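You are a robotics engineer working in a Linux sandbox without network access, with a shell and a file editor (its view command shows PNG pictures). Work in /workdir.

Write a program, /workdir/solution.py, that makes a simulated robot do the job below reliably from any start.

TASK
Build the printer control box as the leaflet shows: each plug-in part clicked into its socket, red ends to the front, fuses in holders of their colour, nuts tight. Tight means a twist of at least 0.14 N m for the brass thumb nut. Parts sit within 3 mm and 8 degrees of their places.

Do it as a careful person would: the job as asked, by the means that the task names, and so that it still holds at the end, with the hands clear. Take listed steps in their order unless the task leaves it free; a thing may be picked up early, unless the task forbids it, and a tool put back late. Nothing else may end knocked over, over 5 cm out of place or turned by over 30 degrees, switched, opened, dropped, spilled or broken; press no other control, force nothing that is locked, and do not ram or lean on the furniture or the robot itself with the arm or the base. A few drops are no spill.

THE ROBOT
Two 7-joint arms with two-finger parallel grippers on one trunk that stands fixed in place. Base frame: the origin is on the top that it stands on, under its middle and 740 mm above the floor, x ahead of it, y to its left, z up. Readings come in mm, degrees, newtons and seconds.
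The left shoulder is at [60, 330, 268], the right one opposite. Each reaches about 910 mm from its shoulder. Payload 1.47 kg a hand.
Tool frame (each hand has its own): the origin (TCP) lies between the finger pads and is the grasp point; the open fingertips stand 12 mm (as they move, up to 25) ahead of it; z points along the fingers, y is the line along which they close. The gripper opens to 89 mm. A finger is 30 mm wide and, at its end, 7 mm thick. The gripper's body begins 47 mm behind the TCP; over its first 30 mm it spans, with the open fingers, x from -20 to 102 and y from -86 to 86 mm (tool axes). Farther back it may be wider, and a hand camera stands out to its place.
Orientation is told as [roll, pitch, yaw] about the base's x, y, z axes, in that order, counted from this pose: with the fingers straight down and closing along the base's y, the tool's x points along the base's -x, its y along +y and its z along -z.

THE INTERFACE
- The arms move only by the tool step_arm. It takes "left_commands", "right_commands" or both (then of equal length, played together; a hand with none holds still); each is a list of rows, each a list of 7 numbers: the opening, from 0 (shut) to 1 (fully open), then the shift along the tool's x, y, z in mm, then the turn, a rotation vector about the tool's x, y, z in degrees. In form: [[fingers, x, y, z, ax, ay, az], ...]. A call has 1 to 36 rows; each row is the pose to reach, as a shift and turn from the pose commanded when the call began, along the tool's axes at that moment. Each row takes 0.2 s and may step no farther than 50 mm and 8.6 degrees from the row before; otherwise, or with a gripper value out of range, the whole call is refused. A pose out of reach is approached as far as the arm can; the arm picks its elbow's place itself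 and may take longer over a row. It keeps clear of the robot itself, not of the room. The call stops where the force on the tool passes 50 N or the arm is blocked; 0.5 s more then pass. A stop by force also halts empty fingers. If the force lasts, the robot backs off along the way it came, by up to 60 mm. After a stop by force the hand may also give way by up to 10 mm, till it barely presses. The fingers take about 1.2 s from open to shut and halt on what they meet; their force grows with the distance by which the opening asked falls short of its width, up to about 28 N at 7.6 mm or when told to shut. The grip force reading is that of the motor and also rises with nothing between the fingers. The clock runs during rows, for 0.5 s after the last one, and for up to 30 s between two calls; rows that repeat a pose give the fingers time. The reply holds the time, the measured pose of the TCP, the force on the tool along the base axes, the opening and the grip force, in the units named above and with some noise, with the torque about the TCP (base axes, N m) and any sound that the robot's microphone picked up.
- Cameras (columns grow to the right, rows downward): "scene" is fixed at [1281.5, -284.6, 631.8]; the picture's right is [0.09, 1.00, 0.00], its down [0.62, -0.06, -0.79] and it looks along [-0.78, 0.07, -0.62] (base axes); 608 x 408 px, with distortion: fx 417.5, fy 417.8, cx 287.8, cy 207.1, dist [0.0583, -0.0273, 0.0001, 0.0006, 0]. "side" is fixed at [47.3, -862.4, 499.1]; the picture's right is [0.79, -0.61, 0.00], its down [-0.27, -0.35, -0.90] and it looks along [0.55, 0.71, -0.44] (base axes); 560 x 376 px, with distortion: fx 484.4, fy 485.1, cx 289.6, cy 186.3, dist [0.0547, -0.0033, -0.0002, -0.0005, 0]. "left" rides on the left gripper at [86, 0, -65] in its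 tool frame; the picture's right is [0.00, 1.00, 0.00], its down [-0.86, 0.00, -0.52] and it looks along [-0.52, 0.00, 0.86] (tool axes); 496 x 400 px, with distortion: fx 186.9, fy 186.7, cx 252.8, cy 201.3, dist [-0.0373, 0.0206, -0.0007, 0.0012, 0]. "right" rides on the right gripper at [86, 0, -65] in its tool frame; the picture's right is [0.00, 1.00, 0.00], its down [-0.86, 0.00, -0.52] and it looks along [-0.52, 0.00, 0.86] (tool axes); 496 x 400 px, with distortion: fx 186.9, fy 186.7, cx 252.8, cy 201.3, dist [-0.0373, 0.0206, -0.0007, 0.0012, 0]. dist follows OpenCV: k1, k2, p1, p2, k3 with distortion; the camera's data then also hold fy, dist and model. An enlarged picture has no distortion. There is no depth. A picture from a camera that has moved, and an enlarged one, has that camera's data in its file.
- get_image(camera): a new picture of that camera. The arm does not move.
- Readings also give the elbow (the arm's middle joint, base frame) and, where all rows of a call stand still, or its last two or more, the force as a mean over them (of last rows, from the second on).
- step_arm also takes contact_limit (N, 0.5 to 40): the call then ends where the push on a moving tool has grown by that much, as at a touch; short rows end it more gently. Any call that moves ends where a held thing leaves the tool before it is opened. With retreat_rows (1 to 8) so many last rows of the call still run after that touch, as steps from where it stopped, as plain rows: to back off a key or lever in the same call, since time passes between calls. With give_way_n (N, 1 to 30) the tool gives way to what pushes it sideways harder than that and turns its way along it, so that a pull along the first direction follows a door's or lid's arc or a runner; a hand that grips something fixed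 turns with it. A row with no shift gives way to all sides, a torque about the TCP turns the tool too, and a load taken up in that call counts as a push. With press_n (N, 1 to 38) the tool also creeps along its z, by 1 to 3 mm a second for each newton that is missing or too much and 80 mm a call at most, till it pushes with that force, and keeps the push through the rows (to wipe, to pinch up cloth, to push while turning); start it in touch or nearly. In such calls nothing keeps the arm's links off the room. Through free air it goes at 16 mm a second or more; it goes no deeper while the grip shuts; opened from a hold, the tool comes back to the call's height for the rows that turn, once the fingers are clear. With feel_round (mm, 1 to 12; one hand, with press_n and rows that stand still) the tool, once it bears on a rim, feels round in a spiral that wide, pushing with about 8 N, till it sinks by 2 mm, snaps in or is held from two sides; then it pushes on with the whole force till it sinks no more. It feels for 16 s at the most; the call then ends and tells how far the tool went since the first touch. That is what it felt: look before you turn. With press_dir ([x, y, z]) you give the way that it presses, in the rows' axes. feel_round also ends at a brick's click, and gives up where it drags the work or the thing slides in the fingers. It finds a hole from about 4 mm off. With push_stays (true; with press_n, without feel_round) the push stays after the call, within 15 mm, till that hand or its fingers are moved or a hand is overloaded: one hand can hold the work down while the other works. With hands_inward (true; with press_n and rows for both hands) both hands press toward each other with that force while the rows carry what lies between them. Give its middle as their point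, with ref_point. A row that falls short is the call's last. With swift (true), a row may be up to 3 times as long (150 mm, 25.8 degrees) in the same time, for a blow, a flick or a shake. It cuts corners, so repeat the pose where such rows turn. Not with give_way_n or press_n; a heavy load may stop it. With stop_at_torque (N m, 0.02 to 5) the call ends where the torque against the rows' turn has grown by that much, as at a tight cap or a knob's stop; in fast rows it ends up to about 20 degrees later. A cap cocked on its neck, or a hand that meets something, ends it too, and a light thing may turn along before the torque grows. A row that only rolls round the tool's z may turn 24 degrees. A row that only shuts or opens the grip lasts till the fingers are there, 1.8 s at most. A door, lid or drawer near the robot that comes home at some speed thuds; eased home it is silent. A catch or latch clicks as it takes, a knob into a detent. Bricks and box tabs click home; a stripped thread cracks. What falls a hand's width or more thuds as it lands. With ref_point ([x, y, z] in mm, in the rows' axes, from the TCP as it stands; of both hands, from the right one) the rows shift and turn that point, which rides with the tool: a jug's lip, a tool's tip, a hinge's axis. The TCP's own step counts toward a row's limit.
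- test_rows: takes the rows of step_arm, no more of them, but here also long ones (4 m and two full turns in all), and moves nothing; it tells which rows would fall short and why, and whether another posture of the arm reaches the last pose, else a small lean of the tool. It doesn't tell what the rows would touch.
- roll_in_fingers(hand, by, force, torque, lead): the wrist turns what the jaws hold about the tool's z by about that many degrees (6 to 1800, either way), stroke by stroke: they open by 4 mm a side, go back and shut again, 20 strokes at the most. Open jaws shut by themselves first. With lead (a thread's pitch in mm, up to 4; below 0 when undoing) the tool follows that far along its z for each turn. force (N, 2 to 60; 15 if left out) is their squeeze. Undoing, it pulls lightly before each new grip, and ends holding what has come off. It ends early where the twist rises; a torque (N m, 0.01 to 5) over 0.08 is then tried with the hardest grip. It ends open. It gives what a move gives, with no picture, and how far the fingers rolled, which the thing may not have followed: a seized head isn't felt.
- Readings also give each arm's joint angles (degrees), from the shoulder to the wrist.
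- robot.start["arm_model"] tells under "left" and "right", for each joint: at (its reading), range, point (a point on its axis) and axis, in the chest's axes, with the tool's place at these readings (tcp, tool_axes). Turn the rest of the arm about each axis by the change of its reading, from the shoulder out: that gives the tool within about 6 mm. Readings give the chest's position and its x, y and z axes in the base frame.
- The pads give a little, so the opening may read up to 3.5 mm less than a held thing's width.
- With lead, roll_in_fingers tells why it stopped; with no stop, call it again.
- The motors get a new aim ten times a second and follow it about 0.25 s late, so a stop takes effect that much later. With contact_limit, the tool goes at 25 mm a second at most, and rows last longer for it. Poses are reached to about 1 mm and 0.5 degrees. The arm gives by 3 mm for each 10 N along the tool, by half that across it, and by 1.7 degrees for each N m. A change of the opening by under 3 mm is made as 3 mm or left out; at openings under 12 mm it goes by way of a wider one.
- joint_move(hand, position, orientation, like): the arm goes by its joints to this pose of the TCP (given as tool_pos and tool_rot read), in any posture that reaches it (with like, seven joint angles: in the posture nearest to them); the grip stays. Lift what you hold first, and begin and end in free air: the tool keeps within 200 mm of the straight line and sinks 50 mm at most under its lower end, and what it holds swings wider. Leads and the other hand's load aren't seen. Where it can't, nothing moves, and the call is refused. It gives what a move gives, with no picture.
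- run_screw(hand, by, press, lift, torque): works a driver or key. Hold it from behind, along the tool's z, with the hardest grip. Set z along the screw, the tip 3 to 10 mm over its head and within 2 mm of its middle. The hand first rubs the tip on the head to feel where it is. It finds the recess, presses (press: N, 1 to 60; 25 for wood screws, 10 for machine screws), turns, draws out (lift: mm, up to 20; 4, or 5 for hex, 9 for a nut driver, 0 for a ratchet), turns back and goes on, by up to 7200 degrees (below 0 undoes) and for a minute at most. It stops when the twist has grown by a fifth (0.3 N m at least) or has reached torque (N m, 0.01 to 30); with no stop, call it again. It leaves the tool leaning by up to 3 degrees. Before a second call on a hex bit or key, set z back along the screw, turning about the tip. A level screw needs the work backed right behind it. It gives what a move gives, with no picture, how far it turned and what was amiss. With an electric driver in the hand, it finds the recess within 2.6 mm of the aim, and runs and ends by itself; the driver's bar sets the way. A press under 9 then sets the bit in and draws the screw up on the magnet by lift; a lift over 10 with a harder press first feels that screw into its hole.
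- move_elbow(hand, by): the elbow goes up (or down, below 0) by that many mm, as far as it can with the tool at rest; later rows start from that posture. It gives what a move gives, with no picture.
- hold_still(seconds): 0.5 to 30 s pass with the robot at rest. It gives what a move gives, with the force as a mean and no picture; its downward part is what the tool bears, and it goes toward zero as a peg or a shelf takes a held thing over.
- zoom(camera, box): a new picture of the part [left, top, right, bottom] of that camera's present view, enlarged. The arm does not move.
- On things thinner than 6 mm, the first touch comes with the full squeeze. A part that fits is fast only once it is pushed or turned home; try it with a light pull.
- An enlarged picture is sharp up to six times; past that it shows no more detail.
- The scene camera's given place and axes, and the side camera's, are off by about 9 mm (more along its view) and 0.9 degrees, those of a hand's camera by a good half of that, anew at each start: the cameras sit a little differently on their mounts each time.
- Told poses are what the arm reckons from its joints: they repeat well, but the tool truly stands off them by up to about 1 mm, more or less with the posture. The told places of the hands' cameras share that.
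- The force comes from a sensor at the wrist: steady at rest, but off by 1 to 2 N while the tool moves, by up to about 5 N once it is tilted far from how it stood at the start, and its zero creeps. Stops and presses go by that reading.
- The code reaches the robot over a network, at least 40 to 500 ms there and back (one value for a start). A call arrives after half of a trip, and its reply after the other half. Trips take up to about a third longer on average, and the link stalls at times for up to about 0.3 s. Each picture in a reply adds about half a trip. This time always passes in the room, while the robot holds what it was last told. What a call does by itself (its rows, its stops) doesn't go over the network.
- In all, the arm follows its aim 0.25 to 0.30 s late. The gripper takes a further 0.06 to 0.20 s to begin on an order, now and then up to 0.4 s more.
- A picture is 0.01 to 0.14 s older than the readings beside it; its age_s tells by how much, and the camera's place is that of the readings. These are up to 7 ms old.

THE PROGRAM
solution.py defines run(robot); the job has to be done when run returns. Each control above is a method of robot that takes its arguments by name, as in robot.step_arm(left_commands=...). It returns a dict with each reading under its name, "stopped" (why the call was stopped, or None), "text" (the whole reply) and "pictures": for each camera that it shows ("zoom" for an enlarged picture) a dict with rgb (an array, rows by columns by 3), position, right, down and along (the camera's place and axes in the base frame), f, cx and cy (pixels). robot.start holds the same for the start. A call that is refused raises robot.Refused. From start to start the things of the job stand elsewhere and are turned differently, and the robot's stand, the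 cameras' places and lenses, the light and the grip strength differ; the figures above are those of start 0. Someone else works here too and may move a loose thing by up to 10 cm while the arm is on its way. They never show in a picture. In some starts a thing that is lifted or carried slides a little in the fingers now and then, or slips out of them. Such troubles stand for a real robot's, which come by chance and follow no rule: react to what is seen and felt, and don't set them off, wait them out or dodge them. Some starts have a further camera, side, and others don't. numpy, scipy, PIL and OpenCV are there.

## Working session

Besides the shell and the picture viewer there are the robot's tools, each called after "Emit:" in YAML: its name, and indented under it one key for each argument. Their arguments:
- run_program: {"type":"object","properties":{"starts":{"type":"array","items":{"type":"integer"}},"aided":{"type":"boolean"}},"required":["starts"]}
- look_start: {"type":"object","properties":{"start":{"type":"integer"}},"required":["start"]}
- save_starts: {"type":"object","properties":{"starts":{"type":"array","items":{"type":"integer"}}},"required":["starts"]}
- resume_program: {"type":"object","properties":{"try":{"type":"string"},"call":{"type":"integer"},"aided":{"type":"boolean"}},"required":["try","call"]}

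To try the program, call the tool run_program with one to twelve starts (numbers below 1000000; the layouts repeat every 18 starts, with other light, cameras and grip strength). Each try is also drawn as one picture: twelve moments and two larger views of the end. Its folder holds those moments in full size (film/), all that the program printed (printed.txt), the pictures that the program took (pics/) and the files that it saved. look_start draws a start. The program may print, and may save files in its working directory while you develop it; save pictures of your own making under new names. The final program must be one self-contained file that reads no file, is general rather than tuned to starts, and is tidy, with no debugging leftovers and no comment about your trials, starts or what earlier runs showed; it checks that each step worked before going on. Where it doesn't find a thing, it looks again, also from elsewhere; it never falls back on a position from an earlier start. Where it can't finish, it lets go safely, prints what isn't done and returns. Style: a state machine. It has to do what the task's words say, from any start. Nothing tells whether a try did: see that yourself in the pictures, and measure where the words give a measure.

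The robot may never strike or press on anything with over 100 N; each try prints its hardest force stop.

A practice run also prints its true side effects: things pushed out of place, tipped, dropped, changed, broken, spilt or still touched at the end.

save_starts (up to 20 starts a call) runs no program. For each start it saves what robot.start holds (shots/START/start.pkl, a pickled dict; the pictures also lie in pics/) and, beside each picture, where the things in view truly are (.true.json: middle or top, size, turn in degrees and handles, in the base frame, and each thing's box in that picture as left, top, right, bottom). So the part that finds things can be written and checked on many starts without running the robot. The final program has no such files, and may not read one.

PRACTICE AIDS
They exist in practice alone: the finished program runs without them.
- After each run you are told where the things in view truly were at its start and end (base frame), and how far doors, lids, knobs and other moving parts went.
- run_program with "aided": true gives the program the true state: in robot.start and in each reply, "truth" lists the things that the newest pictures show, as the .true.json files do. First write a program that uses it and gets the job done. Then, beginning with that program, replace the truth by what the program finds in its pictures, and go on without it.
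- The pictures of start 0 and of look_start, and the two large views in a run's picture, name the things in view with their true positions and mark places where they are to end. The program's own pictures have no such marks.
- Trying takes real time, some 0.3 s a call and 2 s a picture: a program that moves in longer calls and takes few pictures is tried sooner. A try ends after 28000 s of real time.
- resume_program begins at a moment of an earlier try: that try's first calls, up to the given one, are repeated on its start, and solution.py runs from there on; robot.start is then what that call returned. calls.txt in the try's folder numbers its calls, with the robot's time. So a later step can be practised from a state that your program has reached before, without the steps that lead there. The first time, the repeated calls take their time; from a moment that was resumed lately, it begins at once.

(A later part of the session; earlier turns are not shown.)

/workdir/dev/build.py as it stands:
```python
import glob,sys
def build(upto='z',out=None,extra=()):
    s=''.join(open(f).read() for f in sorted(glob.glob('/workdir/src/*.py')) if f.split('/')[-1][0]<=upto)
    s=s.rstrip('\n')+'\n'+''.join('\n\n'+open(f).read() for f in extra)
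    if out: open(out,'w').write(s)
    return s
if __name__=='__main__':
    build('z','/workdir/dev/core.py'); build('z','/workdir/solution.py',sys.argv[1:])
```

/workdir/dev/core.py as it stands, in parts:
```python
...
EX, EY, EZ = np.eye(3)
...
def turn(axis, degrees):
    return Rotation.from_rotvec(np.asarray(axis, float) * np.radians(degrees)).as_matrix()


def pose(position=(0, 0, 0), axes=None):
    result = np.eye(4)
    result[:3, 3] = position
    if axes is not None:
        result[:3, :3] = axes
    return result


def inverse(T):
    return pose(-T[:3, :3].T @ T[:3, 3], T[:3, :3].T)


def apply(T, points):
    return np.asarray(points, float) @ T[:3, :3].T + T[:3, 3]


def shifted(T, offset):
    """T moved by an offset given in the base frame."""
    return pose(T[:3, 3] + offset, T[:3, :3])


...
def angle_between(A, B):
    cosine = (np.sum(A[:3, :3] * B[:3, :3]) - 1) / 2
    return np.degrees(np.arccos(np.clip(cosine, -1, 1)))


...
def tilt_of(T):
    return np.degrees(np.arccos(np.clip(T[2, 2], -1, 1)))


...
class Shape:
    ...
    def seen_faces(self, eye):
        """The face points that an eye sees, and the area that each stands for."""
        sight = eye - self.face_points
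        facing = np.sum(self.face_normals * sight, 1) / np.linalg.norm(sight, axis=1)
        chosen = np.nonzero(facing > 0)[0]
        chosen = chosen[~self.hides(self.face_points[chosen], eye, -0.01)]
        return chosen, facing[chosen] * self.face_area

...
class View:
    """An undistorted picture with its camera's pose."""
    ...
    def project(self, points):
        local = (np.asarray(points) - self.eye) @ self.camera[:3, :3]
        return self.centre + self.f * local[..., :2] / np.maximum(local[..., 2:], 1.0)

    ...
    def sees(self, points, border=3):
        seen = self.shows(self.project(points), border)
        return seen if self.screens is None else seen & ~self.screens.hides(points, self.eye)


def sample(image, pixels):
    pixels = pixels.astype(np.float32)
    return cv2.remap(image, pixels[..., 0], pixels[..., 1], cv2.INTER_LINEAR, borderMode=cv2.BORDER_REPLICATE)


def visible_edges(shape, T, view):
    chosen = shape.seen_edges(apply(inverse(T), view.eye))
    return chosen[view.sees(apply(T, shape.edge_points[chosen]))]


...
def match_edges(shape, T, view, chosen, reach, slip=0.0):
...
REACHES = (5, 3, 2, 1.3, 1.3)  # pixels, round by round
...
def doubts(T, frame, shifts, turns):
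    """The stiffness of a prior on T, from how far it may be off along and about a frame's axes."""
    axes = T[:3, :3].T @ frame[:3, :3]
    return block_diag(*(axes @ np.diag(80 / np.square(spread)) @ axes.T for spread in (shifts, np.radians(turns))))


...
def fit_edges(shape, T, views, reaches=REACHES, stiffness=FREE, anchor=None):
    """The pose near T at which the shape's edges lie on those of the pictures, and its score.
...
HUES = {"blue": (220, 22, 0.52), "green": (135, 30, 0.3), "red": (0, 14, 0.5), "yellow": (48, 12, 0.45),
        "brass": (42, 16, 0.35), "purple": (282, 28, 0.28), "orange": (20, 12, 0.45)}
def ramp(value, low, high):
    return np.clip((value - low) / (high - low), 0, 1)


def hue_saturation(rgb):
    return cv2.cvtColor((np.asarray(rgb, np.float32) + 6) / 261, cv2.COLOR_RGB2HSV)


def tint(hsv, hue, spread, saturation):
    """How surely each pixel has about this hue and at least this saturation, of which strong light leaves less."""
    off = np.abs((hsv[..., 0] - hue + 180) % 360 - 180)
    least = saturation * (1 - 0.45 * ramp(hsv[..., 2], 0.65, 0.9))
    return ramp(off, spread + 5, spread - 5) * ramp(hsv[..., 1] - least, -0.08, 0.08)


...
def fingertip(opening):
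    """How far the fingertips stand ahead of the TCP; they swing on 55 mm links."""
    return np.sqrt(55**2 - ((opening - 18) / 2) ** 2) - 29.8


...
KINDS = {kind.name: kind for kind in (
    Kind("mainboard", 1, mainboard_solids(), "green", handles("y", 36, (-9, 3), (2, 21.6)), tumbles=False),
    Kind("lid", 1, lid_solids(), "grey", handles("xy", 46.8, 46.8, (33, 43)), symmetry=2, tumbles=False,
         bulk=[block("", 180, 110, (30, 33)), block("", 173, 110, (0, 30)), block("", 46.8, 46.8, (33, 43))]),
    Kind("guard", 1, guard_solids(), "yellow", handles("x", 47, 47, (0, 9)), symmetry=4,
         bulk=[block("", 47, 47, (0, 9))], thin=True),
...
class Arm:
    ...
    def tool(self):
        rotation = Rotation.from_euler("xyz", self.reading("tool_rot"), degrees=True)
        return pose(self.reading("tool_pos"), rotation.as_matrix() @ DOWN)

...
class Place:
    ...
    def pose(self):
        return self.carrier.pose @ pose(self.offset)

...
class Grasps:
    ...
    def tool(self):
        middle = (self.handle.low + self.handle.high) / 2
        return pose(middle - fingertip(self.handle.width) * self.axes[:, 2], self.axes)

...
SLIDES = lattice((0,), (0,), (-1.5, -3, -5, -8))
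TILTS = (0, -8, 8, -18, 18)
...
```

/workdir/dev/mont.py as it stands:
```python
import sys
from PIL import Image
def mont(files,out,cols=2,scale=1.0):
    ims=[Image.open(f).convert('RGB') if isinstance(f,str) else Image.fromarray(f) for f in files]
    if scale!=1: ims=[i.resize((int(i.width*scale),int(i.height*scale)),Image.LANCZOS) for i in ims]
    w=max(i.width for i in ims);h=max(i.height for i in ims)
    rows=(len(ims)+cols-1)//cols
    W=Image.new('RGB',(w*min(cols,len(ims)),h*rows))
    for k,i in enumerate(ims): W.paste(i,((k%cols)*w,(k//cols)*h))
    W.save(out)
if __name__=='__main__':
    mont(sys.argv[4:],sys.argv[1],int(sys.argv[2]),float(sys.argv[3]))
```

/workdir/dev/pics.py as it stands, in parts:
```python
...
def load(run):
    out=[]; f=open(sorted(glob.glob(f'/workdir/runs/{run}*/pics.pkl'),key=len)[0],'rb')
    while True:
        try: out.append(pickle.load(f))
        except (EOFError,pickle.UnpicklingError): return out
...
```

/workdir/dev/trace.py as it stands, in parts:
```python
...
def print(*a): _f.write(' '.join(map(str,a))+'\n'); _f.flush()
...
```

```bash
cd /workdir && cat dev/pics.py; ls runs/*/pics.pkl | wc -l; grep -h "study_hold" runs/*/log.txt | grep -v pic | wc -l; for f in runs/0[23]*/log.txt; do awk -v f=$f '/^==/{p=$2" "$3} /^  plan/{pl=$2" "$4} /^   pic/{n=$2} /^  study_hold/{s=$0; sub(/.*\)\(/,"",s); split(s,a," "); if (a[2]>7||a[2]<-7) print f,p,pl,"pic",n,$0}' $f; done | cut -c6-170 | grep -v 035_start722
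```

```text
from meas import *
import glob
def load(run):
    out=[]; f=open(sorted(glob.glob(f'/workdir/runs/{run}*/pics.pkl'),key=len)[0],'rb')
    while True:
        try: out.append(pickle.load(f))
        except (EOFError,pickle.UnpicklingError): return out
def view(p): return View(p,p['C'],p['tool'],p['width'])
def draw(p,scale=2,gamma=0.8,only=False,raw=False):
    v=view(p); im=None
    ts=[Thing(KINDS[n],T) for n,T,m in p['things'] or [] if m or not only]
    for t in ([] if raw else ts):
        v.screens=Boxes.join([v.hand]+[o.boxes for o in ts if o is not t])
        if v.shows(v.project(t.middle),-200): im=overlay(t.kind.shape,t.pose,v,scale,gamma=gamma,im=im)
    if im is None: im=cv2.resize((255*(v.rgb/255.)**gamma).astype('uint8'),None,fx=scale,fy=scale,interpolation=cv2.INTER_CUBIC)
    cv2.putText(im,f"{p['n']} {p['tag']}",(5,20),0,0.6,(255,255,0),2)
    return im
def save(ims,cols=2,out='/tmp/o.png'):
    h=max(i.shape[0] for i in ims); w=max(i.shape[1] for i in ims)
    ims=[np.pad(i,((0,h-i.shape[0]),(0,w-i.shape[1]),(0,0))) for i in ims]; ims+= [0*ims[0]]*(-len(ims)%cols)
    cv2.imwrite(out,np.vstack([np.hstack(ims[i:i+cols]) for i in range(0,len(ims),cols)])[...,::-1])
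if __name__=='__main__':
    P=load(sys.argv[1]); sc=float(sys.argv[2])
    ims=[draw(P[int(k.rstrip('r'))],sc,raw=k.endswith('r')) for k in sys.argv[4:]]; save(ims,min(int(sys.argv[3]),len(ims)))
70
3017
022_start2/log.txt driver 2 w13 60/35 pic 76   study_hold 0.44 d(tool)(-0.6 0.1 1.6)(0.0 7.1 -0.0) w13.3 err(-0.9 -1.1 -0.8) tt1
022_start3/log.txt driver 4 w13 5/0 pic 102   study_hold 0.28 d(tool)(-2.0 0.2 -0.7)(-0.0 -17.1 0.0) w12.7 err(-0.7 1.4 -0.8) tt4
022_start4/log.txt driver 3 w13 19/75 pic 91   study_hold 0.29 d(tool)(-4.4 0.3 6.4)(-0.0 16.1 0.0) w12.7 err(-0.8 1.2 -4.7) tt5
025_start183/log.txt driver 2 w13 65/30 pic 143   study_hold 0.34 d(tool)(-0.8 0.8 2.5)(0.0 10.2 -0.0) w13.2 err(-2.0 -0.0 -1.3) tt95
025_start183/log.txt driver 3 w13 4/0 pic 165   study_hold 0.41 d(tool)(-1.4 1.0 0.8)(0.0 -7.1 0.0) w13.2 err(-1.5 1.1 -1.4) tt0
025_start183/log.txt driver 5 w22 34/30 pic 190   study_hold 0.45 d(tool)(2.8 0.1 -0.8)(-0.0 18.1 0.0) w22.0 err(1.8 -3.5 0.0) tt90
025_start185/log.txt driver 2 w13 8/0 pic 85   study_hold 0.29 d(tool)(0.7 -0.6 -1.0)(-0.0 16.3 0.0) w13.3 err(-0.3 -0.6 -2.8) tt8
027_start200/log.txt driver 5 w13 54/40 pic 112   study_hold 0.47 d(tool)(-4.7 0.4 6.3)(0.0 8.0 -0.0) w13.2 err(-0.1 2.6 -7.8) tt94
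027_start204/log.txt driver 2 w13 59/35 pic 70   study_hold 0.53 d(tool)(-0.5 -0.1 1.8)(0.0 7.4 -0.0) w13.1 err(0.3 1.5 -0.9) tt1
027_start206/log.txt guard call w47 31/35 pic 244   study_hold 0.63 d(tool)(2.4 -1.1 4.4)(0.0 12.2 -0.0) w46.7
027_start210/log.txt red fuse w6 0/0 pic 211   study_hold 0.29 d(tool)(0.4 0.0 0.8)(0.0 8.8 -0.0) w5.1 err(0.2 0.7 -0.8) tt0
027_start212/log.txt driver 3 w13 0/0 pic 84   study_hold 0.30 d(tool)(-0.9 -0.6 0.4)(-0.0 -7.6 -0.0) w12.8 err(0.6 0.8 -1.8) tt0
027_start212/log.txt driver 4 w13 54/40 pic 96   study_hold 0.51 d(tool)(1.5 0.0 4.0)(-0.0 8.1 0.0) w12.8 err(0.1 0.1 -1.3) tt2
027_start212/log.txt driver 4 w13 0/0 pic 100   study_hold 0.31 d(tool)(-1.0 -0.6 0.3)(-0.0 -7.5 -0.0) w12.8 err(0.3 0.3 -1.7) tt0
027_start215/log.txt driver 2 w13 59/35 pic 71   study_hold 0.60 d(tool)(1.1 -0.0 0.3)(-0.0 8.6 0.0) w12.7 err(-0.3 1.3 -0.4) tt2
028_start216/log.txt relay call w22 40/40 pic 148   study_hold 0.50 d(tool)(-2.3 -0.4 1.3)(-0.0 -8.0 -0.0) w22.0 err(-0.8 -0.4 -1.1) tt89
028_start225/log.txt driver 4 w13 64/30 pic 94   study_hold 0.43 d(tool)(-0.9 0.6 2.2)(0.0 9.5 0.0) w13.3 err(-0.1 -2.0 -2.0) tt2
028_start225/log.txt driver 5 w22 45/45 pic 106   study_hold 0.48 d(tool)(-2.2 0.3 0.9)(0.0 -7.1 -0.0) w22.0 err(0.0 -1.0 -2.8) tt95
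028_start225/log.txt red fuse w6 0/0 pic 193   study_hold 0.33 d(tool)(-1.2 0.4 0.9)(0.0 -7.2 -0.0) w5.3 err(-1.2 1.7 -2.1) tt1
028_start232/log.txt driver 4 w13 74/20 pic 90   study_hold 0.59 d(tool)(-0.6 0.3 3.1)(0.0 16.5 0.0) w12.8 err(1.1 0.6 -3.3) tt0
028_start232/log.txt driver 5 w13 64/30 pic 100   study_hold 0.51 d(tool)(-1.2 -0.1 1.8)(0.0 7.4 -0.0) w12.8 err(-1.2 -0.1 -2.1) tt94
028_start238/log.txt driver 2 w13 44/50 pic 72   study_hold 0.26 d(tool)(-0.3 0.1 1.6)(0.0 -7.2 -0.0) w12.8 err(-0.6 -0.1 -0.9) tt94
028_start238/log.txt driver 4 w13 19/75 pic 100   study_hold 0.32 d(tool)(-1.8 -0.2 3.0)(0.0 12.0 -0.0) w12.8 err(-0.1 0.1 -3.6) tt4
028_start238/log.txt driver 5 w13 1/0 pic 120   study_hold 0.26 d(tool)(-1.0 -0.1 4.4)(-0.0 -7.6 0.0) w12.8 err(-0.0 0.2 -7.2) tt0
028_start251/log.txt driver 3 w13 59/35 pic 80   study_hold 0.49 d(tool)(-1.7 0.2 2.8)(0.0 7.3 0.0) w13.3 err(0.1 -3.1 -1.1) tt1
028_start251/log.txt guard call w47 65/55 pic 399   study_hold 0.54 d(tool)(-1.5 0.2 0.4)(-0.0 -9.4 0.0) w46.8
028_start251/log.txt guard call w47 65/55 pic 400   study_hold 0.24 d(tool)(-5.1 0.0 0.7)(-0.0 -12.3 0.0) w47.1
035_start721/log.txt driver 5 w13 59/35 pic 105   study_hold 0.73 d(tool)(-1.1 0.4 1.6)(-0.0 7.5 0.0) w12.8 err(0.8 -1.3 -2.4) tt94
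035_start733/log.txt fan call w40 40/50 pic 344   study_hold 0.44 d(tool)(3.8 -0.2 1.9)(0.0 15.0 -0.0) w40.0
036_start720/log.txt   pic 68   study_hold 0.57 d(tool)(1.2 -0.1 -1.3)(0.0 21.9 -0.0) w46.8
```

```bash
cd /workdir && ls dev; dev/py -c "
from pics import *
P=load('028_start232'); p=P[90]; print({k:v for k,v in p.items() if k not in('rgb','things','K','C')})" 2>&1 | cut -c1-1500
```

```text
C0.pkl
benches
build.py
cal.py
clean.py
core.py
cv.py
d1.py
d2.py
data.py
drops.py
e1.py
e2.py
ed.py
ends.py
ev.py
f1.py
gr.py
k0.py
k1.py
lint.py
m5.py
m6.py
m7.py
m_board.py
m_box.py
m_box2.py
m_parts.py
meas.py
mock.py
mont.py
mp.py
p1.py
p2.py
p3.py
p4.py
pics.py
py
q1.py
q2.py
q3.py
r0.py
r1.py
r2.py
r3.py
r4.py
r5.py
r6.py
r7.py
rect.py
resume.py
s1.py
s2.py
s3.py
show.sh
snapl.py
stress.py
subset.py
sum.sh
sv.py
t1.py
t2.py
tm.sh
trace.py
v1.py
v2.py
v3.py
v4.py
v5.py
v6.py
wrap.py
x1.py
x2.py
x_rows.py
xlib.py
zp.py
{'position': array([ 375.5, -137.7,  100.3]), 'right': array([-0.,  1.,  0.]), 'down': array([ 0.63, -0.  ,  0.78]), 'along': array([ 0.78,  0.  , -0.63]), 'f': 1080.8, 'cx': 250.3, 'cy': -166.3, 'age_s': 0.024, 'n': 90, 'tag': 'study_hold', 'tool': array([[  -0.94,   -0.  ,    0.34,  480.1 ],
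       [   0.  ,    1.  ,    0.  , -137.2 ],
       [  -0.34,    0.  ,   -0.94,   68.  ],
       [   0.  ,    0.  ,    0.  ,    1.  ]]), 'width': 12.8, 'truth': [{'name': 'green mainboard', 'centre': [536.0, -292.0, 32.0], 'size': [136.0, 92.0, 22.0], 'yaw': -15.0, 'tilt': 0, 'foot_top_z': [21.0, 43.0]}, {'name': 'cable grommet', 'centre': [429.0, -363.0, 21.0], 'size': [12.0, 24.0, 22.0], 'yaw': 71.0, 'tilt': 0, 'foot_top_z': [11.0, 32.0]}, {'name': 'cable grommet', 'centre': [559.0, -188.0, 21.0], 'size': [12.0, 24.0, 22.0], 'yaw': -131.0, 'tilt': 0, 'foot_top_z': [11.0, 32.0]}, {'name': 'control box lid', 'centre': [799.0, -253.0, 32.0], 'size': [180.0, 110.0, 43.0], 'yaw': -15.0, 'tilt': 0, 'foot_top_z': [11.0, 53.0]}, {'name': 'stepper driver', 'centre': [521.0, -260.0, 34.0], 'size': [15.0, 22.0, 22.0], 'yaw': -15.0, 'tilt': 0, 'foot_top_z': [23.0, 45.0]}, {'name': 'stepper driver', 'centre': [182.0, -191.0, 18.0], 'size': [15.0, 22.0, 22.0], 'yaw': 0.0, 'tilt': 95, 'foot_top_z': [9.0, 26.0]}, {'name': 'stepper driver', 'centre': [505.0, -137.0, 47.0], 'size': [15.0, 22.0, 22.0], 'yaw': 180.0, 'tilt': 0, 'foot_top_z': [35.0, 58.0]}, {'name': 'stepper driver', 'centre': [498.0, -254.0, 34.0], 'size': [15.0, 22.0, 22.0], 'yaw': -15.0, 'tilt': 0, 'foot_top_z': [23.0, 45.0]}, {'name': 'stepper driver', 'centre': [543.0, -266.0, 34.0], 'size': [15.0, 22.0, 22.0], 'yaw': -15.0, 'tilt': 0, 'foot_top_z': [23.0, 45.0]}, {'name': 'terminal block', 'centre': [150.0, -247.0, 5.0], 'size': [15.0, 12.0, 21.0], 'yaw': -106.0, 'tilt': 92, 'foot_top_z': [-2.0, 11.0]}, {'name
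```

```bash
cd /workdir && cat src/f_colour.py; nproc; free -g | head -2; cat dev/py; head -30 dev/meas.py
```

```text
# ----------------------------------------------------------------------------
# Colours
# ----------------------------------------------------------------------------
# (hue, its spread, least saturation)
HUES = {"blue": (220, 22, 0.52), "green": (135, 30, 0.3), "red": (0, 14, 0.5), "yellow": (48, 12, 0.45),
        "brass": (42, 16, 0.35), "purple": (282, 28, 0.28), "orange": (20, 12, 0.45)}


def ramp(value, low, high):
    return np.clip((value - low) / (high - low), 0, 1)


def hue_saturation(rgb):
    return cv2.cvtColor((np.asarray(rgb, np.float32) + 6) / 261, cv2.COLOR_RGB2HSV)


def tint(hsv, hue, spread, saturation):
    """How surely each pixel has about this hue and at least this saturation, of which strong light leaves less."""
    off = np.abs((hsv[..., 0] - hue + 180) % 360 - 180)
    least = saturation * (1 - 0.45 * ramp(hsv[..., 2], 0.65, 0.9))
    return ramp(off, spread + 5, spread - 5) * ramp(hsv[..., 1] - least, -0.08, 0.08)


def chroma(rgb):
    return np.log((rgb[..., ::2] + 6) / (rgb[..., 1:2] + 6))


class Ground:
    """The kit board on the table: where it lies, and the colours that the hand's camera gives both."""

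    def __init__(self, kit, views):
        self.kit, self.to_kit = kit, inverse(kit)
        boards, tables = [], []
        for view in views:
            pixels = grid(np.arange(4, view.size[0], 9), np.arange(4, view.size[1], 9))[..., :2].reshape(-1, 2)
            points = view.on_level(pixels, kit[2, 3])
            rgb, inset = view.rgb[pixels[:, 1].astype(int), pixels[:, 0].astype(int)] + 1.0, self.inset(points)
            seen = view.sees(points) & (view.rays(pixels)[:, 2] < -0.3)
            board, table = rgb[seen & (inset > 5)], rgb[seen & (inset < -15) & (inset > -70)]
            if min(len(board), len(table)) > 150:
                tables.append(np.median(table, 0))
                blueness = (board / tables[-1])[:, 2] / (board / tables[-1])[:, 0]
                boards += list(board[(blueness > 1.2) & (blueness < 2)] / tables[-1])
        if not boards:
            raise Setback("the kit board is not in view")
        self.grey = np.median([table / table[1] for table in tables], 0).astype(np.float32)
        self.board = np.median(boards, 0).astype(np.float32)

    def inset(self, points):
        """How far inside the kit board's rim each point lies."""
        local = apply(self.to_kit, points)[..., :2]
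        return np.minimum(local - BOARD[0], BOARD[1] - local).min(-1)

    def level(self, points):
        return self.kit[2, 3] - BOARD_THICKNESS * (self.inset(points) < 0)

    def read(self, view, pixels):
        """For some pixels: their colours, and how much they have the hue of the board and of the table."""
        rgb = sample(view.smooth, pixels) / self.grey
        hsv = hue_saturation(rgb)
        over_board = self.inset(view.on_level(pixels, self.kit[2, 3])) > 0
        blue = chroma(90 * self.board)
        board = ramp(np.linalg.norm(chroma(rgb) - blue, axis=-1) / np.linalg.norm(blue), 0.9, 0.55) * over_board
        return rgb[..., 1] + 1, hsv, board, ramp(hsv[..., 1], 0.32, 0.16) * ~over_board

    def table_tone(self, view, pixels=None):
        """How bright the table is, or would be, among the pixels or in the whole view."""
        whole = pixels is None
        pixels = grid(np.arange(4, view.size[0], 9), np.arange(4, view.size[1], 9))[..., :2] if whole else pixels
        bright, _, board, table = self.read(view, pixels)
        near = self.inset(view.on_level(pixels, self.kit[2, 3])) > (-40 if whole else -200)
        plain = (np.maximum(board, table) > 0.8) & view.shows(pixels) & near
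        if plain.mean() < 0.03:
            return 80.0 if whole else self.table_tone(view)
        return np.percentile((bright / np.where(board > 0.8, self.board[1], 1))[plain], 60)

    def roughness(self, view, points):
        """For a grid of points, how surely the view shows an edge on the otherwise plain table."""
        pixels = view.project(points)
        scale = view.f / np.linalg.norm(points.mean((0, 1)) - view.eye)
        tone = cv2.GaussianBlur(view.tones.mean(2), (0, 0), 0.5 * scale)
        slope = cv2.GaussianBlur(np.hypot(*np.gradient(tone)) * scale, (0, 0), scale)
        return ramp(sample(slope, pixels), 1.0, 2.5) * (self.inset(view.on_level(pixels, self.kit[2, 3])) < -7)

    def evidence(self, view, points, stuffs):
        """For a grid of points and each stuff: from 1, the view shows that stuff there, to -1, it does not."""
        pixels = view.project(points)
        bright, hsv, board, table = self.read(view, pixels)
        bright = bright / self.table_tone(view, pixels[::3, ::3])
        board, table = board * ramp(bright, 0.55, 0.95), table * ramp(bright, -0.2, 0.6) * ramp(bright, 1.45, 1.2)
        dull = ramp(hsv[..., 1] * np.minimum(hsv[..., 2] * 3, 1), 0.5, 0.3)
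        likes = {"black": dull * ramp(bright, 2.0, 1.3) * (1 - board), "metal": 0.55 + 0.25 * dull, "hole": 0.5,
                 "white": dull * (0.6 + 0.4 * ramp(bright, 0.8, 1.5)),
                 "grey": ramp(hsv[..., 1], 0.32, 0.16) * (1 - board) * (0.5 + 0.5 * ramp(bright, 0.7, 1.3))}
        likes = [likes[stuff] if stuff in likes else tint(hsv, *HUES[stuff]) for stuff in stuffs]
        return np.array([like * (2 - np.maximum(1.25 * board, table)) - 1 for like in likes], np.float32)


2
               total        used        free      shared  buff/cache   available
Mem:               3           0           3           0           0           3
#!/bin/bash
cd /workdir/dev; OMP_NUM_THREADS=1 PYTHONPATH=/workdir/dev:$PYTHONPATH python3 "$@"
import sys,pickle; sys.path.insert(0,'/workdir/dev')
import build; build.build('z','/workdir/dev/core.py')
from core import *
from mont import mont
np.set_printoptions(precision=2,suppress=True,linewidth=170)
def overlay(shape,T,v,scale=2,crop=False,gamma=1.0,col=(255,0,255),im=None):
    if im is None: im=cv2.resize((255*(v.rgb/255.)**gamma).astype('uint8'),None,fx=scale,fy=scale,interpolation=cv2.INTER_CUBIC)
    c=visible_edges(shape,T,v); P=(v.project(apply(T,shape.edge_points[c]))+.5)*scale-.5
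    for p in P: cv2.circle(im,(int(p[0]*16),int(p[1]*16)),14,col,-1,cv2.LINE_AA,4)
    if crop:
        m=(v.project(apply(T,shape.middle))*scale).astype(int); r=int(crop)
        im=np.pad(im,((r,r),(r,r),(0,0)))[max(0,m[1]):m[1]+2*r,max(0,m[0]):m[0]+2*r]
    return im
def fit_model(make,params,groups,free=None,reaches=(6,4,3,2,2,1.5,1.3,1.3),spacing=1.0,C=None,fitC=False,view_sigma=0.4,prior=0.5,FREE=np.array([.3,.3,.3,30,30,30])):
    """groups: list of [T, views]; each view gets its own small shift."""
    params=dict(params); free=list(params) if free is None else free
    C=np.eye(4) if C is None else C
    views=[v for g in groups for v in g[1]]
    for v in views:
        if not hasattr(v,'off'): v.off=np.zeros(6)
    nP=len(free); nG=len(groups); nV=len(views)
    def setcam(v): v.camera=v.told@getattr(v,'C',C)@nudge(v.off)
    for reach in reaches:
        S=Shape(make(**params),spacing)
        # barycentric
        ij=[]
        for p,w,si in zip(S.edge_points,S.edge_ways,S.edge_solid):
            c=S.solids[si].corners-p; t=c@w; on=np.nonzero(np.linalg.norm(c-t[:,None]*w,axis=1)<1e-3)[0]
            i,j=on[np.argmin(t[on])],on[np.argmax(t[on])]; ij.append((si,i,j,-t[i]/(t[j]-t[i])))
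        off=np.cumsum([0]+[len(s.corners) for s in S.solids]); ij=np.array(ij); I=(off[ij[:,0].astype(int)]+ij[:,1]).astype(int); J=(off[ij[:,0].astype(int)]+ij[:,2]).astype(int); t=ij[:,3:]
```

```bash
cd /workdir && cat > dev/hold.py <<'E'
from pics import *
from multiprocessing import Pool
def likes(v,grey,shape,T):
    ch,ar=shape.seen_faces(apply(inverse(T),v.eye)); P=apply(T,shape.face_points[ch]); s=v.sees(P); ch,ar,P=ch[s],ar[s],P[s]
    if not len(P): return 0
    hsv=hue_saturation(sample(v.smooth,v.project(P)[None])/grey)[0]; dull=ramp(hsv[:,1]*np.minimum(hsv[:,2]*3,1),.5,.3)
    L=np.array([tint(hsv,*HUES[s]) if s in HUES else dull for s in shape.stuffs])
    return L[shape.face_stuffs[ch],np.arange(len(ch))]@ar/ar.sum()
def go(run):
    out=[]; prev=None
    for p in load(run):
        first=prev=='refind'; prev=p['tag']
        if p['tag']!='study_hold': continue
        (name,T0),=[(n,T) for n,T,m in p['things'] if m]; k=KINDS[name]; sh=k.shape
        if not k.tumbles: continue
        v=View(p,p['C'],p['tool'],p['width']); mid=apply(T0,sh.middle)
        tr=[x for x in p['truth'] or [] if name in x['name']]; x=tr and min(tr,key=lambda x:np.linalg.norm(x['centre']-mid))
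        if x and np.linalg.norm(x['centre']-mid)>15: x=None
        pads=v.tool@pose((0,0,fingertip(p['width'])-4)); F=[]
        def fit(T,sag):
            U,s=fit_edges(sh,T,[v],(8,6)+REACHES,doubts(T,v.tool,(2,2,sag),(.3,8,.3)),T)
            m=match_edges(sh,U,v,visible_edges(sh,U,v),1.3); g=m.strengths*np.exp(-.5*m.gaps**2)
            px=v.project(m.points)/(v.f/np.linalg.norm(mid-v.eye))
            cnt=(np.linalg.norm(px[:,None]-px,axis=2)<.5).sum(1)
            F.append(dict(T=U,s=s,n=len(g),s2=g.sum()/(len(g)+5),nd=(1/cnt).sum(),sd=(g/cnt).sum()/((1/cnt).sum()+5),col=likes(v,p['ground'][0],sh,U)))
        fit(T0,.3)
        for sl in SLIDES:
            for t in TILTS: fit(shifted(pads@pose(axes=turn(EY,t))@inverse(pads)@T0,sl),3)
        out.append(dict(run=run,n=p['n'],name=name,T0=T0,tool=v.tool,truth=x,F=F,first=first,width=p['width']))
    pickle.dump(out,open(f'/tmp/hold/{run}.pkl','wb'))
if __name__=='__main__':
    import os; os.makedirs('/tmp/hold',exist_ok=True)
    runs=[f.split('/')[-2] for r in sys.argv[1:] for f in sorted(glob.glob(f'/workdir/runs/{r}*/pics.pkl'))]
    with Pool(2,maxtasksperchild=1) as P: P.map(go,runs,1)
E
time timeout 570 dev/py hold.py 036 028 027 025 035; ls /tmp/hold | wc -l
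```

```text
41
real	7m47.091s
user	14m21.412s
sys	0m32.035s
```

```bash
cd /workdir && cat > dev/hold2.py <<'E'
from meas import *
import glob
D=[d for f in sorted(glob.glob('/tmp/hold/*.pkl')) for d in pickle.load(open(f,'rb'))]
print(len(D),sum(bool(d['truth']) for d in D))
def err(d,T):
    sh=KINDS[d['name']].shape; x=d['truth']; c=apply(T,sh.hull)[:,2]
    return abs(tilt_of(T)-x['tilt']),(c.min()+c.max())/2-np.mean(x['foot_top_z'])
off={}
for d in D:
    if d['truth']: off.setdefault(d['run'],[]).append(err(d,d['F'][0]['T'])[1])
off={k:np.median(v) for k,v in off.items()}
def ev(name,rule,show=False,sel=lambda d:True):
    E=[]; big=0
    for d in D:
        if not sel(d): continue
        sc=[rule(f,i,d) for i,f in enumerate(d['F'])]; i=int(np.argmax(sc)); f=d['F'][i]
        if not d['truth']:
            big+=angle_between(f['T'],d['T0'])>7; continue
        a,z=err(d,f['T']); z-=off[d['run']]; E.append((a,abs(z)))
        if show and (a>5 or abs(z)>2.5):
            a0,z0=err(d,d['F'][0]['T']); f0=d['F'][0]
            print('  ',d['run'],d['n'],d['name'],'first' if d['first'] else '',f"tt{d['truth']['tilt']} err {a:.0f} {z:.1f} i{i} s{f['s']:.2f} c{f['col']:.2f} n{f['n']} | stay {a0:.0f} {z0-off[d['run']]:.1f} s{f0['s']:.2f} c{f0['col']:.2f} n{f0['n']}")
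    E=np.array(E); print(f'{name:22s} a>3 {np.sum(E[:,0]>3)} a>5 {np.sum(E[:,0]>5)} a>9 {np.sum(E[:,0]>9)} z>1.5 {np.sum(E[:,1]>1.5)} z>2.5 {np.sum(E[:,1]>2.5)} z>4 {np.sum(E[:,1]>4)} | no-truth big {big}')
if __name__=='__main__':
    ev('now',lambda f,i,d:f['s']-.08*(i>0),True)
    ev('stay',lambda f,i,d:i==0)
    for key in('s','sd'):
      for h in(.05,.08,.12):
        for c in(0,.5,1): ev(f'{key} h{h} c{c}',lambda f,i,d:f[key]-h*(i>0)+c*f['col'])
E
dev/py hold2.py
```

```text
2276 1916
   025_start182 164 driver first tt92 err 2 -8.9 i16 s0.33 c0.93 n343 | stay 2 0.8 s0.16 c0.93 n372
   025_start183 144 driver  tt11 err 10 -1.6 i0 s0.36 c0.98 n137 | stay 10 -1.6 s0.36 c0.98 n137
   025_start185 85 driver  tt8 err 7 -0.5 i0 s0.26 c0.88 n296 | stay 7 -0.5 s0.26 c0.88 n296
   025_start185 187 relay  tt0 err 0 -3.3 i3 s0.44 c0.49 n211 | stay 2 -3.7 s0.36 c0.51 n211
   025_start187 56 driver first tt95 err 12 -9.4 i16 s0.64 c0.83 n365 | stay 1 1.3 s0.53 c0.97 n223
   025_start187 68 driver first tt95 err 5 -3.5 i13 s0.66 c0.97 n345 | stay 2 -0.5 s0.42 c0.97 n224
   027_start198 111 driver  tt1 err 1 2.8 i0 s0.51 c0.94 n223 | stay 1 2.8 s0.51 c0.94 n223
   027_start200 75 driver  tt0 err 6 -5.0 i13 s0.40 c0.85 n252 | stay 3 -0.1 s0.22 c0.88 n245
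   027_start200 107 driver first tt81 err 13 -3.1 i0 s0.15 c0.39 n101 | stay 13 -3.1 s0.15 c0.39 n101
   027_start200 108 driver  tt81 err 14 -2.4 i0 s0.15 c0.37 n98 | stay 14 -2.4 s0.15 c0.37 n98
   027_start200 112 driver first tt94 err 8 -7.9 i18 s0.61 c0.99 n168 | stay 2 -0.2 s0.44 c0.95 n254
   027_start200 113 driver  tt8 err 8 -1.0 i0 s0.44 c0.98 n121 | stay 8 -1.0 s0.44 c0.98 n121
   027_start201 93 driver first tt105 err 1 2.7 i0 s0.38 c0.88 n368 | stay 1 2.7 s0.38 c0.88 n368
   027_start201 212 yellow fuse  tt7 err 7 -2.2 i1 s0.37 c0.81 n141 | stay 7 -1.4 s0.25 c0.79 n165
   027_start204 70 driver  tt1 err 7 -0.6 i1 s0.63 c0.99 n219 | stay 0 0.8 s0.42 c0.96 n217
   027_start204 80 driver first tt95 err 0 -9.8 i17 s0.59 c0.92 n248 | stay 1 1.1 s0.50 c0.95 n224
   027_start205 147 relay  tt1 err 5 -0.4 i3 s0.62 c0.26 n172 | stay 1 -0.1 s0.33 c0.23 n189
   027_start208 107 driver  tt0 err 5 -0.3 i3 s0.42 c0.90 n274 | stay 3 0.8 s0.28 c0.89 n267
   027_start209 57 driver first tt95 err 12 -1.9 i3 s0.62 c0.97 n254 | stay 1 -0.5 s0.46 c0.98 n251
   027_start209 58 driver  tt0 err 12 1.4 i0 s0.55 c0.90 n215 | stay 12 1.4 s0.55 c0.90 n215
   027_start210 99 driver first tt95 err 5 -7.6 i18 s0.53 c0.98 n123 | stay 2 -0.1 s0.42 c0.96 n259
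   027_start210 100 driver  tt6 err 6 -0.9 i0 s0.34 c0.99 n137 | stay 6 -0.9 s0.34 c0.99 n137
   027_start210 211 red fuse  tt0 err 9 -1.0 i3 s0.38 c0.43 n132 | stay 0 -0.2 s0.29 c0.40 n95
   027_start212 63 driver first tt95 err 15 -4.6 i20 s0.56 c0.99 n107 | stay 1 1.2 s0.46 c0.96 n258
   027_start212 64 driver  tt6 err 6 -0.6 i1 s0.64 c0.96 n250 | stay 6 -0.6 s0.52 c0.96 n251
   027_start212 79 driver first tt94 err 6 -1.1 i3 s0.73 c0.99 n130 | stay 1 -0.8 s0.47 c0.99 n211
   027_start212 85 driver  tt8 err 8 -1.3 i0 s0.32 c0.70 n218 | stay 8 -1.3 s0.32 c0.70 n218
   027_start212 96 driver  tt2 err 6 -0.9 i11 s0.61 c0.98 n241 | stay 1 3.4 s0.30 c0.69 n232
   027_start212 100 driver first tt0 err 8 -0.5 i2 s0.38 c0.88 n225 | stay 3 -0.0 s0.30 c0.91 n226
   027_start212 101 driver  tt8 err 5 -4.4 i6 s0.39 c0.51 n241 | stay 7 -1.0 s0.31 c0.54 n225
   027_start212 164 terminal  tt0 err 0 -4.2 i0 s0.42 c0.93 n193 | stay 0 -4.2 s0.42 c0.93 n193
   027_start212 180 terminal  tt0 err 0 -2.7 i0 s0.40 c0.93 n211 | stay 0 -2.7 s0.40 c0.93 n211
   027_start215 56 driver first tt95 err 1 -7.7 i16 s0.52 c0.92 n274 | stay 2 0.8 s0.40 c0.97 n237
   027_start215 71 driver  tt2 err 7 -1.1 i3 s0.67 c0.97 n148 | stay 2 -0.2 s0.48 c0.98 n232
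   027_start215 287 grommet  tt3 err 15 -1.8 i4 s0.33 c0.99 n170 | stay 3 -0.1 s0.25 c0.98 n162
   028_start217 68 driver  tt0 err 1 -2.6 i0 s0.35 c0.99 n225 | stay 1 -2.6 s0.35 c0.99 n225
   028_start220 61 driver first tt94 err 8 -2.6 i8 s0.57 c0.98 n176 | stay 1 0.2 s0.43 c0.94 n269
   028_start221 121 driver first tt94 err 7 -0.8 i7 s0.43 c0.99 n120 | stay 1 0.3 s0.33 c0.97 n237
   028_start225 61 driver  tt5 err 5 -4.4 i0 s0.22 c0.40 n235 | stay 5 -4.4 s0.22 c0.40 n235
   028_start225 94 driver  tt2 err 8 -1.7 i1 s0.51 c0.99 n227 | stay 2 -0.1 s0.38 c0.95 n259
   028_start225 107 driver  tt94 err 0 -2.9 i6 s0.58 c0.98 n341 | stay 0 1.1 s0.49 c0.96 n333
   028_start225 138 relay first tt90 err 12 -1.5 i3 s0.46 c0.90 n140 | stay 1 -0.1 s0.36 c0.80 n156
   028_start225 194 red fuse  tt7 err 7 -1.4 i0 s0.33 c0.45 n107 | stay 7 -1.4 s0.33 c0.45 n107
   028_start229 115 driver first tt95 err 5 -2.0 i8 s0.68 c0.98 n214 | stay 2 0.4 s0.43 c0.98 n213
   028_start229 116 driver  tt6 err 6 -0.4 i0 s0.54 c0.95 n224 | stay 6 -0.4 s0.54 c0.95 n224
   028_start232 90 driver  tt0 err 16 -2.9 i3 s0.64 c0.98 n260 | stay 2 -0.3 s0.53 c0.97 n227
   028_start232 100 driver first tt94 err 8 -1.6 i8 s0.63 c0.98 n216 | stay 2 -0.1 s0.43 c1.00 n212
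   028_start232 101 driver  tt8 err 8 -1.4 i1 s0.56 c0.98 n242 | stay 6 -1.2 s0.46 c0.97 n242
   028_start232 216 grommet first tt2 err 16 -3.2 i9 s0.36 c1.00 n183 | stay 1 0.2 s0.27 c1.00 n171
   028_start238 61 driver first tt94 err 7 -0.0 i3 s0.66 c0.99 n96 | stay 1 0.9 s0.54 c0.97 n124
   028_start238 73 driver  tt7 err 4 -4.8 i11 s0.39 c0.84 n302 | stay 6 0.2 s0.30 c0.80 n276
   028_start238 121 driver  tt7 err 7 -6.7 i0 s0.38 c0.35 n245 | stay 7 -6.7 s0.38 c0.35 n245
   028_start241 279 red fuse  tt2 err 1 -2.7 i6 s0.37 c0.38 n103 | stay 2 0.0 s0.27 c0.31 n127
   028_start251 80 driver  tt1 err 7 -1.0 i3 s0.62 c0.94 n180 | stay 0 -0.1 s0.45 c0.93 n269
   035_start721 105 driver first tt94 err 8 -1.8 i3 s0.81 c0.97 n125 | stay 1 -0.3 s0.51 c0.98 n224
   035_start721 106 driver  tt7 err 7 -0.8 i1 s0.71 c0.99 n224 | stay 7 -0.8 s0.63 c0.99 n149
   035_start724 151 driver first tt95 err 2 -2.6 i6 s0.63 c0.98 n226 | stay 2 0.2 s0.53 c0.98 n246
   035_start728 56 driver first tt94 err 5 -5.8 i18 s0.67 c0.98 n116 | stay 1 1.6 s0.45 c0.95 n230
   035_start730 215 relay first tt95 err 5 0.5 i0 s0.24 c0.87 n255 | stay 5 0.5 s0.24 c0.87 n255
   035_start735 245 wifi  tt94 err 6 -2.5 i0 s0.45 c0.92 n260 | stay 6 -2.5 s0.45 c0.92 n260
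now                    a>3 76 a>5 45 a>9 11 z>1.5 98 z>2.5 27 z>4 14 | no-truth big 23
stay                   a>3 58 a>5 23 a>9 4 z>1.5 97 z>2.5 21 z>4 4 | no-truth big 3
s h0.05 c0             a>3 95 a>5 63 a>9 14 z>1.5 122 z>2.5 41 z>4 23 | no-truth big 24
s h0.05 c0.5           a>3 102 a>5 70 a>9 22 z>1.5 121 z>2.5 41 z>4 24 | no-truth big 25
s h0.05 c1             a>3 123 a>5 92 a>9 41 z>1.5 132 z>2.5 49 z>4 29 | no-truth big 25
s h0.08 c0             a>3 76 a>5 45 a>9 11 z>1.5 98 z>2.5 27 z>4 14 | no-truth big 23
s h0.08 c0.5           a>3 79 a>5 48 a>9 12 z>1.5 98 z>2.5 27 z>4 16 | no-truth big 24
s h0.08 c1             a>3 101 a>5 70 a>9 29 z>1.5 113 z>2.5 36 z>4 22 | no-truth big 23
s h0.12 c0             a>3 64 a>5 36 a>9 5 z>1.5 88 z>2.5 16 z>4 7 | no-truth big 23
s h0.12 c0.5           a>3 68 a>5 40 a>9 8 z>1.5 90 z>2.5 18 z>4 9 | no-truth big 22
s h0.12 c1             a>3 75 a>5 47 a>9 13 z>1.5 94 z>2.5 24 z>4 15 | no-truth big 21
sd h0.05 c0            a>3 75 a>5 44 a>9 9 z>1.5 97 z>2.5 31 z>4 18 | no-truth big 13
sd h0.05 c0.5          a>3 69 a>5 42 a>9 7 z>1.5 94 z>2.5 29 z>4 18 | no-truth big 12
sd h0.05 c1            a>3 104 a>5 73 a>9 34 z>1.5 115 z>2.5 45 z>4 25 | no-truth big 12
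sd h0.08 c0            a>3 62 a>5 32 a>9 6 z>1.5 89 z>2.5 21 z>4 14 | no-truth big 12
sd h0.08 c0.5          a>3 64 a>5 35 a>9 7 z>1.5 88 z>2.5 23 z>4 17 | no-truth big 11
sd h0.08 c1            a>3 79 a>5 50 a>9 20 z>1.5 97 z>2.5 30 z>4 18 | no-truth big 11
sd h0.12 c0            a>3 55 a>5 27 a>9 5 z>1.5 84 z>2.5 18 z>4 10 | no-truth big 11
sd h0.12 c0.5          a>3 56 a>5 27 a>9 4 z>1.5 85 z>2.5 19 z>4 12 | no-truth big 10
sd h0.12 c1            a>3 60 a>5 31 a>9 7 z>1.5 89 z>2.5 23 z>4 15 | no-truth big 11
```

```bash
cd /workdir && cat > /tmp/h3.py <<'E'
from hold2 import *
rows=[]
for d in D:
    if not d['truth']: continue
    F=d['F']; i=int(np.argmax([f['s']-.08*(k>0) for k,f in enumerate(F)]))
    if not i: continue
    a,z=err(d,F[i]['T']); a0,z0=err(d,F[0]['T']); z-=off[d['run']]; z0-=off[d['run']]
    gain=np.hypot(a0/2.5,z0)-np.hypot(a/2.5,z)
    rows.append((gain,f"{d['run']} {d['n']} {d['name']} {'first' if d['first'] else ''} tt{d['truth']['tilt']} alt {a:.0f} {z:.1f} s{F[i]['s']:.2f} sd{F[i]['sd']:.2f} c{F[i]['col']:.2f} n{F[i]['n']} | stay {a0:.0f} {z0:.1f} s{F[0]['s']:.2f} sd{F[0]['sd']:.2f} c{F[0]['col']:.2f} n{F[0]['n']}"))
rows.sort(reverse=True); print(len(rows),sum(g>.7 for g,_ in rows),sum(g<-.7 for g,_ in rows))
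for g,s in rows[:26]: print(f'{g:.1f}',s)
E
dev/py /tmp/h3.py
```

```text
2276 1916
179 49 54
3.6 028_start241 173 driver  tt2 alt 0 -0.2 s0.64 sd0.54 c0.97 n165 | stay 1 3.8 s0.23 sd0.12 c0.65 n216
3.5 028_start251 192 terminal  tt2 alt 0 0.9 s0.52 sd0.55 c0.65 n194 | stay 0 4.5 s0.33 sd0.35 c0.61 n188
3.2 028_start241 157 driver  tt0 alt 1 0.3 s0.62 sd0.51 c0.97 n231 | stay 1 3.7 s0.20 sd0.13 c0.72 n108
3.2 028_start229 100 driver  tt94 alt 0 -0.0 s0.62 sd0.62 c0.98 n354 | stay 0 3.4 s0.38 sd0.35 c0.88 n373
2.8 028_start251 150 driver  tt91 alt 0 -0.2 s0.45 sd0.45 c0.98 n239 | stay 6 1.7 s0.32 sd0.32 c0.93 n240
2.7 027_start204 198 yellow fuse  tt1 alt 1 -0.4 s0.57 sd0.60 c0.53 n201 | stay 3 3.0 s0.22 sd0.23 c0.40 n190
2.6 028_start241 178 driver  tt1 alt 1 0.2 s0.67 sd0.63 c0.59 n219 | stay 0 3.0 s0.37 sd0.37 c0.53 n214
2.6 028_start231 128 relay  tt1 alt 0 -0.2 s0.56 sd0.60 c0.19 n207 | stay 0 2.8 s0.46 sd0.50 c0.19 n202
2.5 027_start210 229 grommet  tt0 alt 0 0.4 s0.47 sd0.45 c0.99 n163 | stay 3 2.7 s0.28 sd0.26 c1.00 n159
2.3 027_start198 124 driver  tt94 alt 0 0.4 s0.51 sd0.51 c0.98 n345 | stay 0 2.7 s0.28 sd0.30 c0.90 n335
2.2 027_start205 58 driver  tt95 alt 0 0.3 s0.45 sd0.45 c0.96 n363 | stay 0 2.5 s0.17 sd0.18 c0.73 n401
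2.1 027_start208 156 terminal  tt0 alt 0 0.1 s0.45 sd0.44 c0.84 n208 | stay 0 2.2 s0.37 sd0.39 c0.82 n204
2.0 027_start212 68 driver first tt0 alt 1 -0.8 s0.52 sd0.51 c0.94 n239 | stay 7 -0.4 s0.33 sd0.36 c0.95 n220
2.0 028_start241 256 terminal  tt0 alt 0 -0.0 s0.51 sd0.52 c0.92 n193 | stay 1 2.0 s0.31 sd0.32 c0.85 n191
2.0 027_start215 98 driver  tt95 alt 1 0.4 s0.66 sd0.55 c0.96 n365 | stay 2 2.5 s0.56 sd0.37 c0.94 n239
1.8 027_start210 154 terminal  tt0 alt 0 0.0 s0.37 sd0.37 c0.81 n161 | stay 1 1.9 s0.17 sd0.17 c0.74 n158
1.8 027_start208 139 relay  tt0 alt 0 0.6 s0.57 sd0.58 c0.67 n195 | stay 1 2.4 s0.30 sd0.29 c0.61 n193
1.7 027_start198 63 driver  tt93 alt 0 -0.1 s0.48 sd0.48 c0.97 n241 | stay 3 1.3 s0.29 sd0.26 c0.96 n244
1.7 035_start724 152 driver  tt5 alt 1 -0.2 s0.63 sd0.55 c0.98 n249 | stay 5 -0.9 s0.44 sd0.49 c0.98 n127
1.7 035_start735 92 driver  tt3 alt 1 -0.1 s0.66 sd0.67 c0.80 n238 | stay 0 2.0 s0.56 sd0.56 c0.76 n232
1.7 025_start187 57 driver  tt1 alt 0 -0.6 s0.59 sd0.48 c0.97 n372 | stay 4 1.8 s0.45 sd0.29 c0.88 n368
1.7 028_start251 175 relay  tt0 alt 0 -0.0 s0.61 sd0.63 c0.25 n192 | stay 1 1.7 s0.42 sd0.43 c0.25 n191
1.6 025_start181 158 relay  tt0 alt 0 -0.1 s0.55 sd0.60 c0.66 n192 | stay 0 1.7 s0.46 sd0.51 c0.65 n187
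1.5 027_start212 118 wifi  tt1 alt 0 0.1 s0.49 sd0.51 c0.84 n160 | stay 1 1.6 s0.38 sd0.42 c0.83 n157
1.4 027_start201 179 terminal  tt6 alt 2 -0.4 s0.46 sd0.34 c0.88 n214 | stay 5 -0.6 s0.35 sd0.35 c0.87 n146
1.4 027_start210 105 driver  tt0 alt 0 1.0 s0.61 sd0.62 c0.88 n266 | stay 0 2.4 s0.44 sd0.47 c0.85 n264
```

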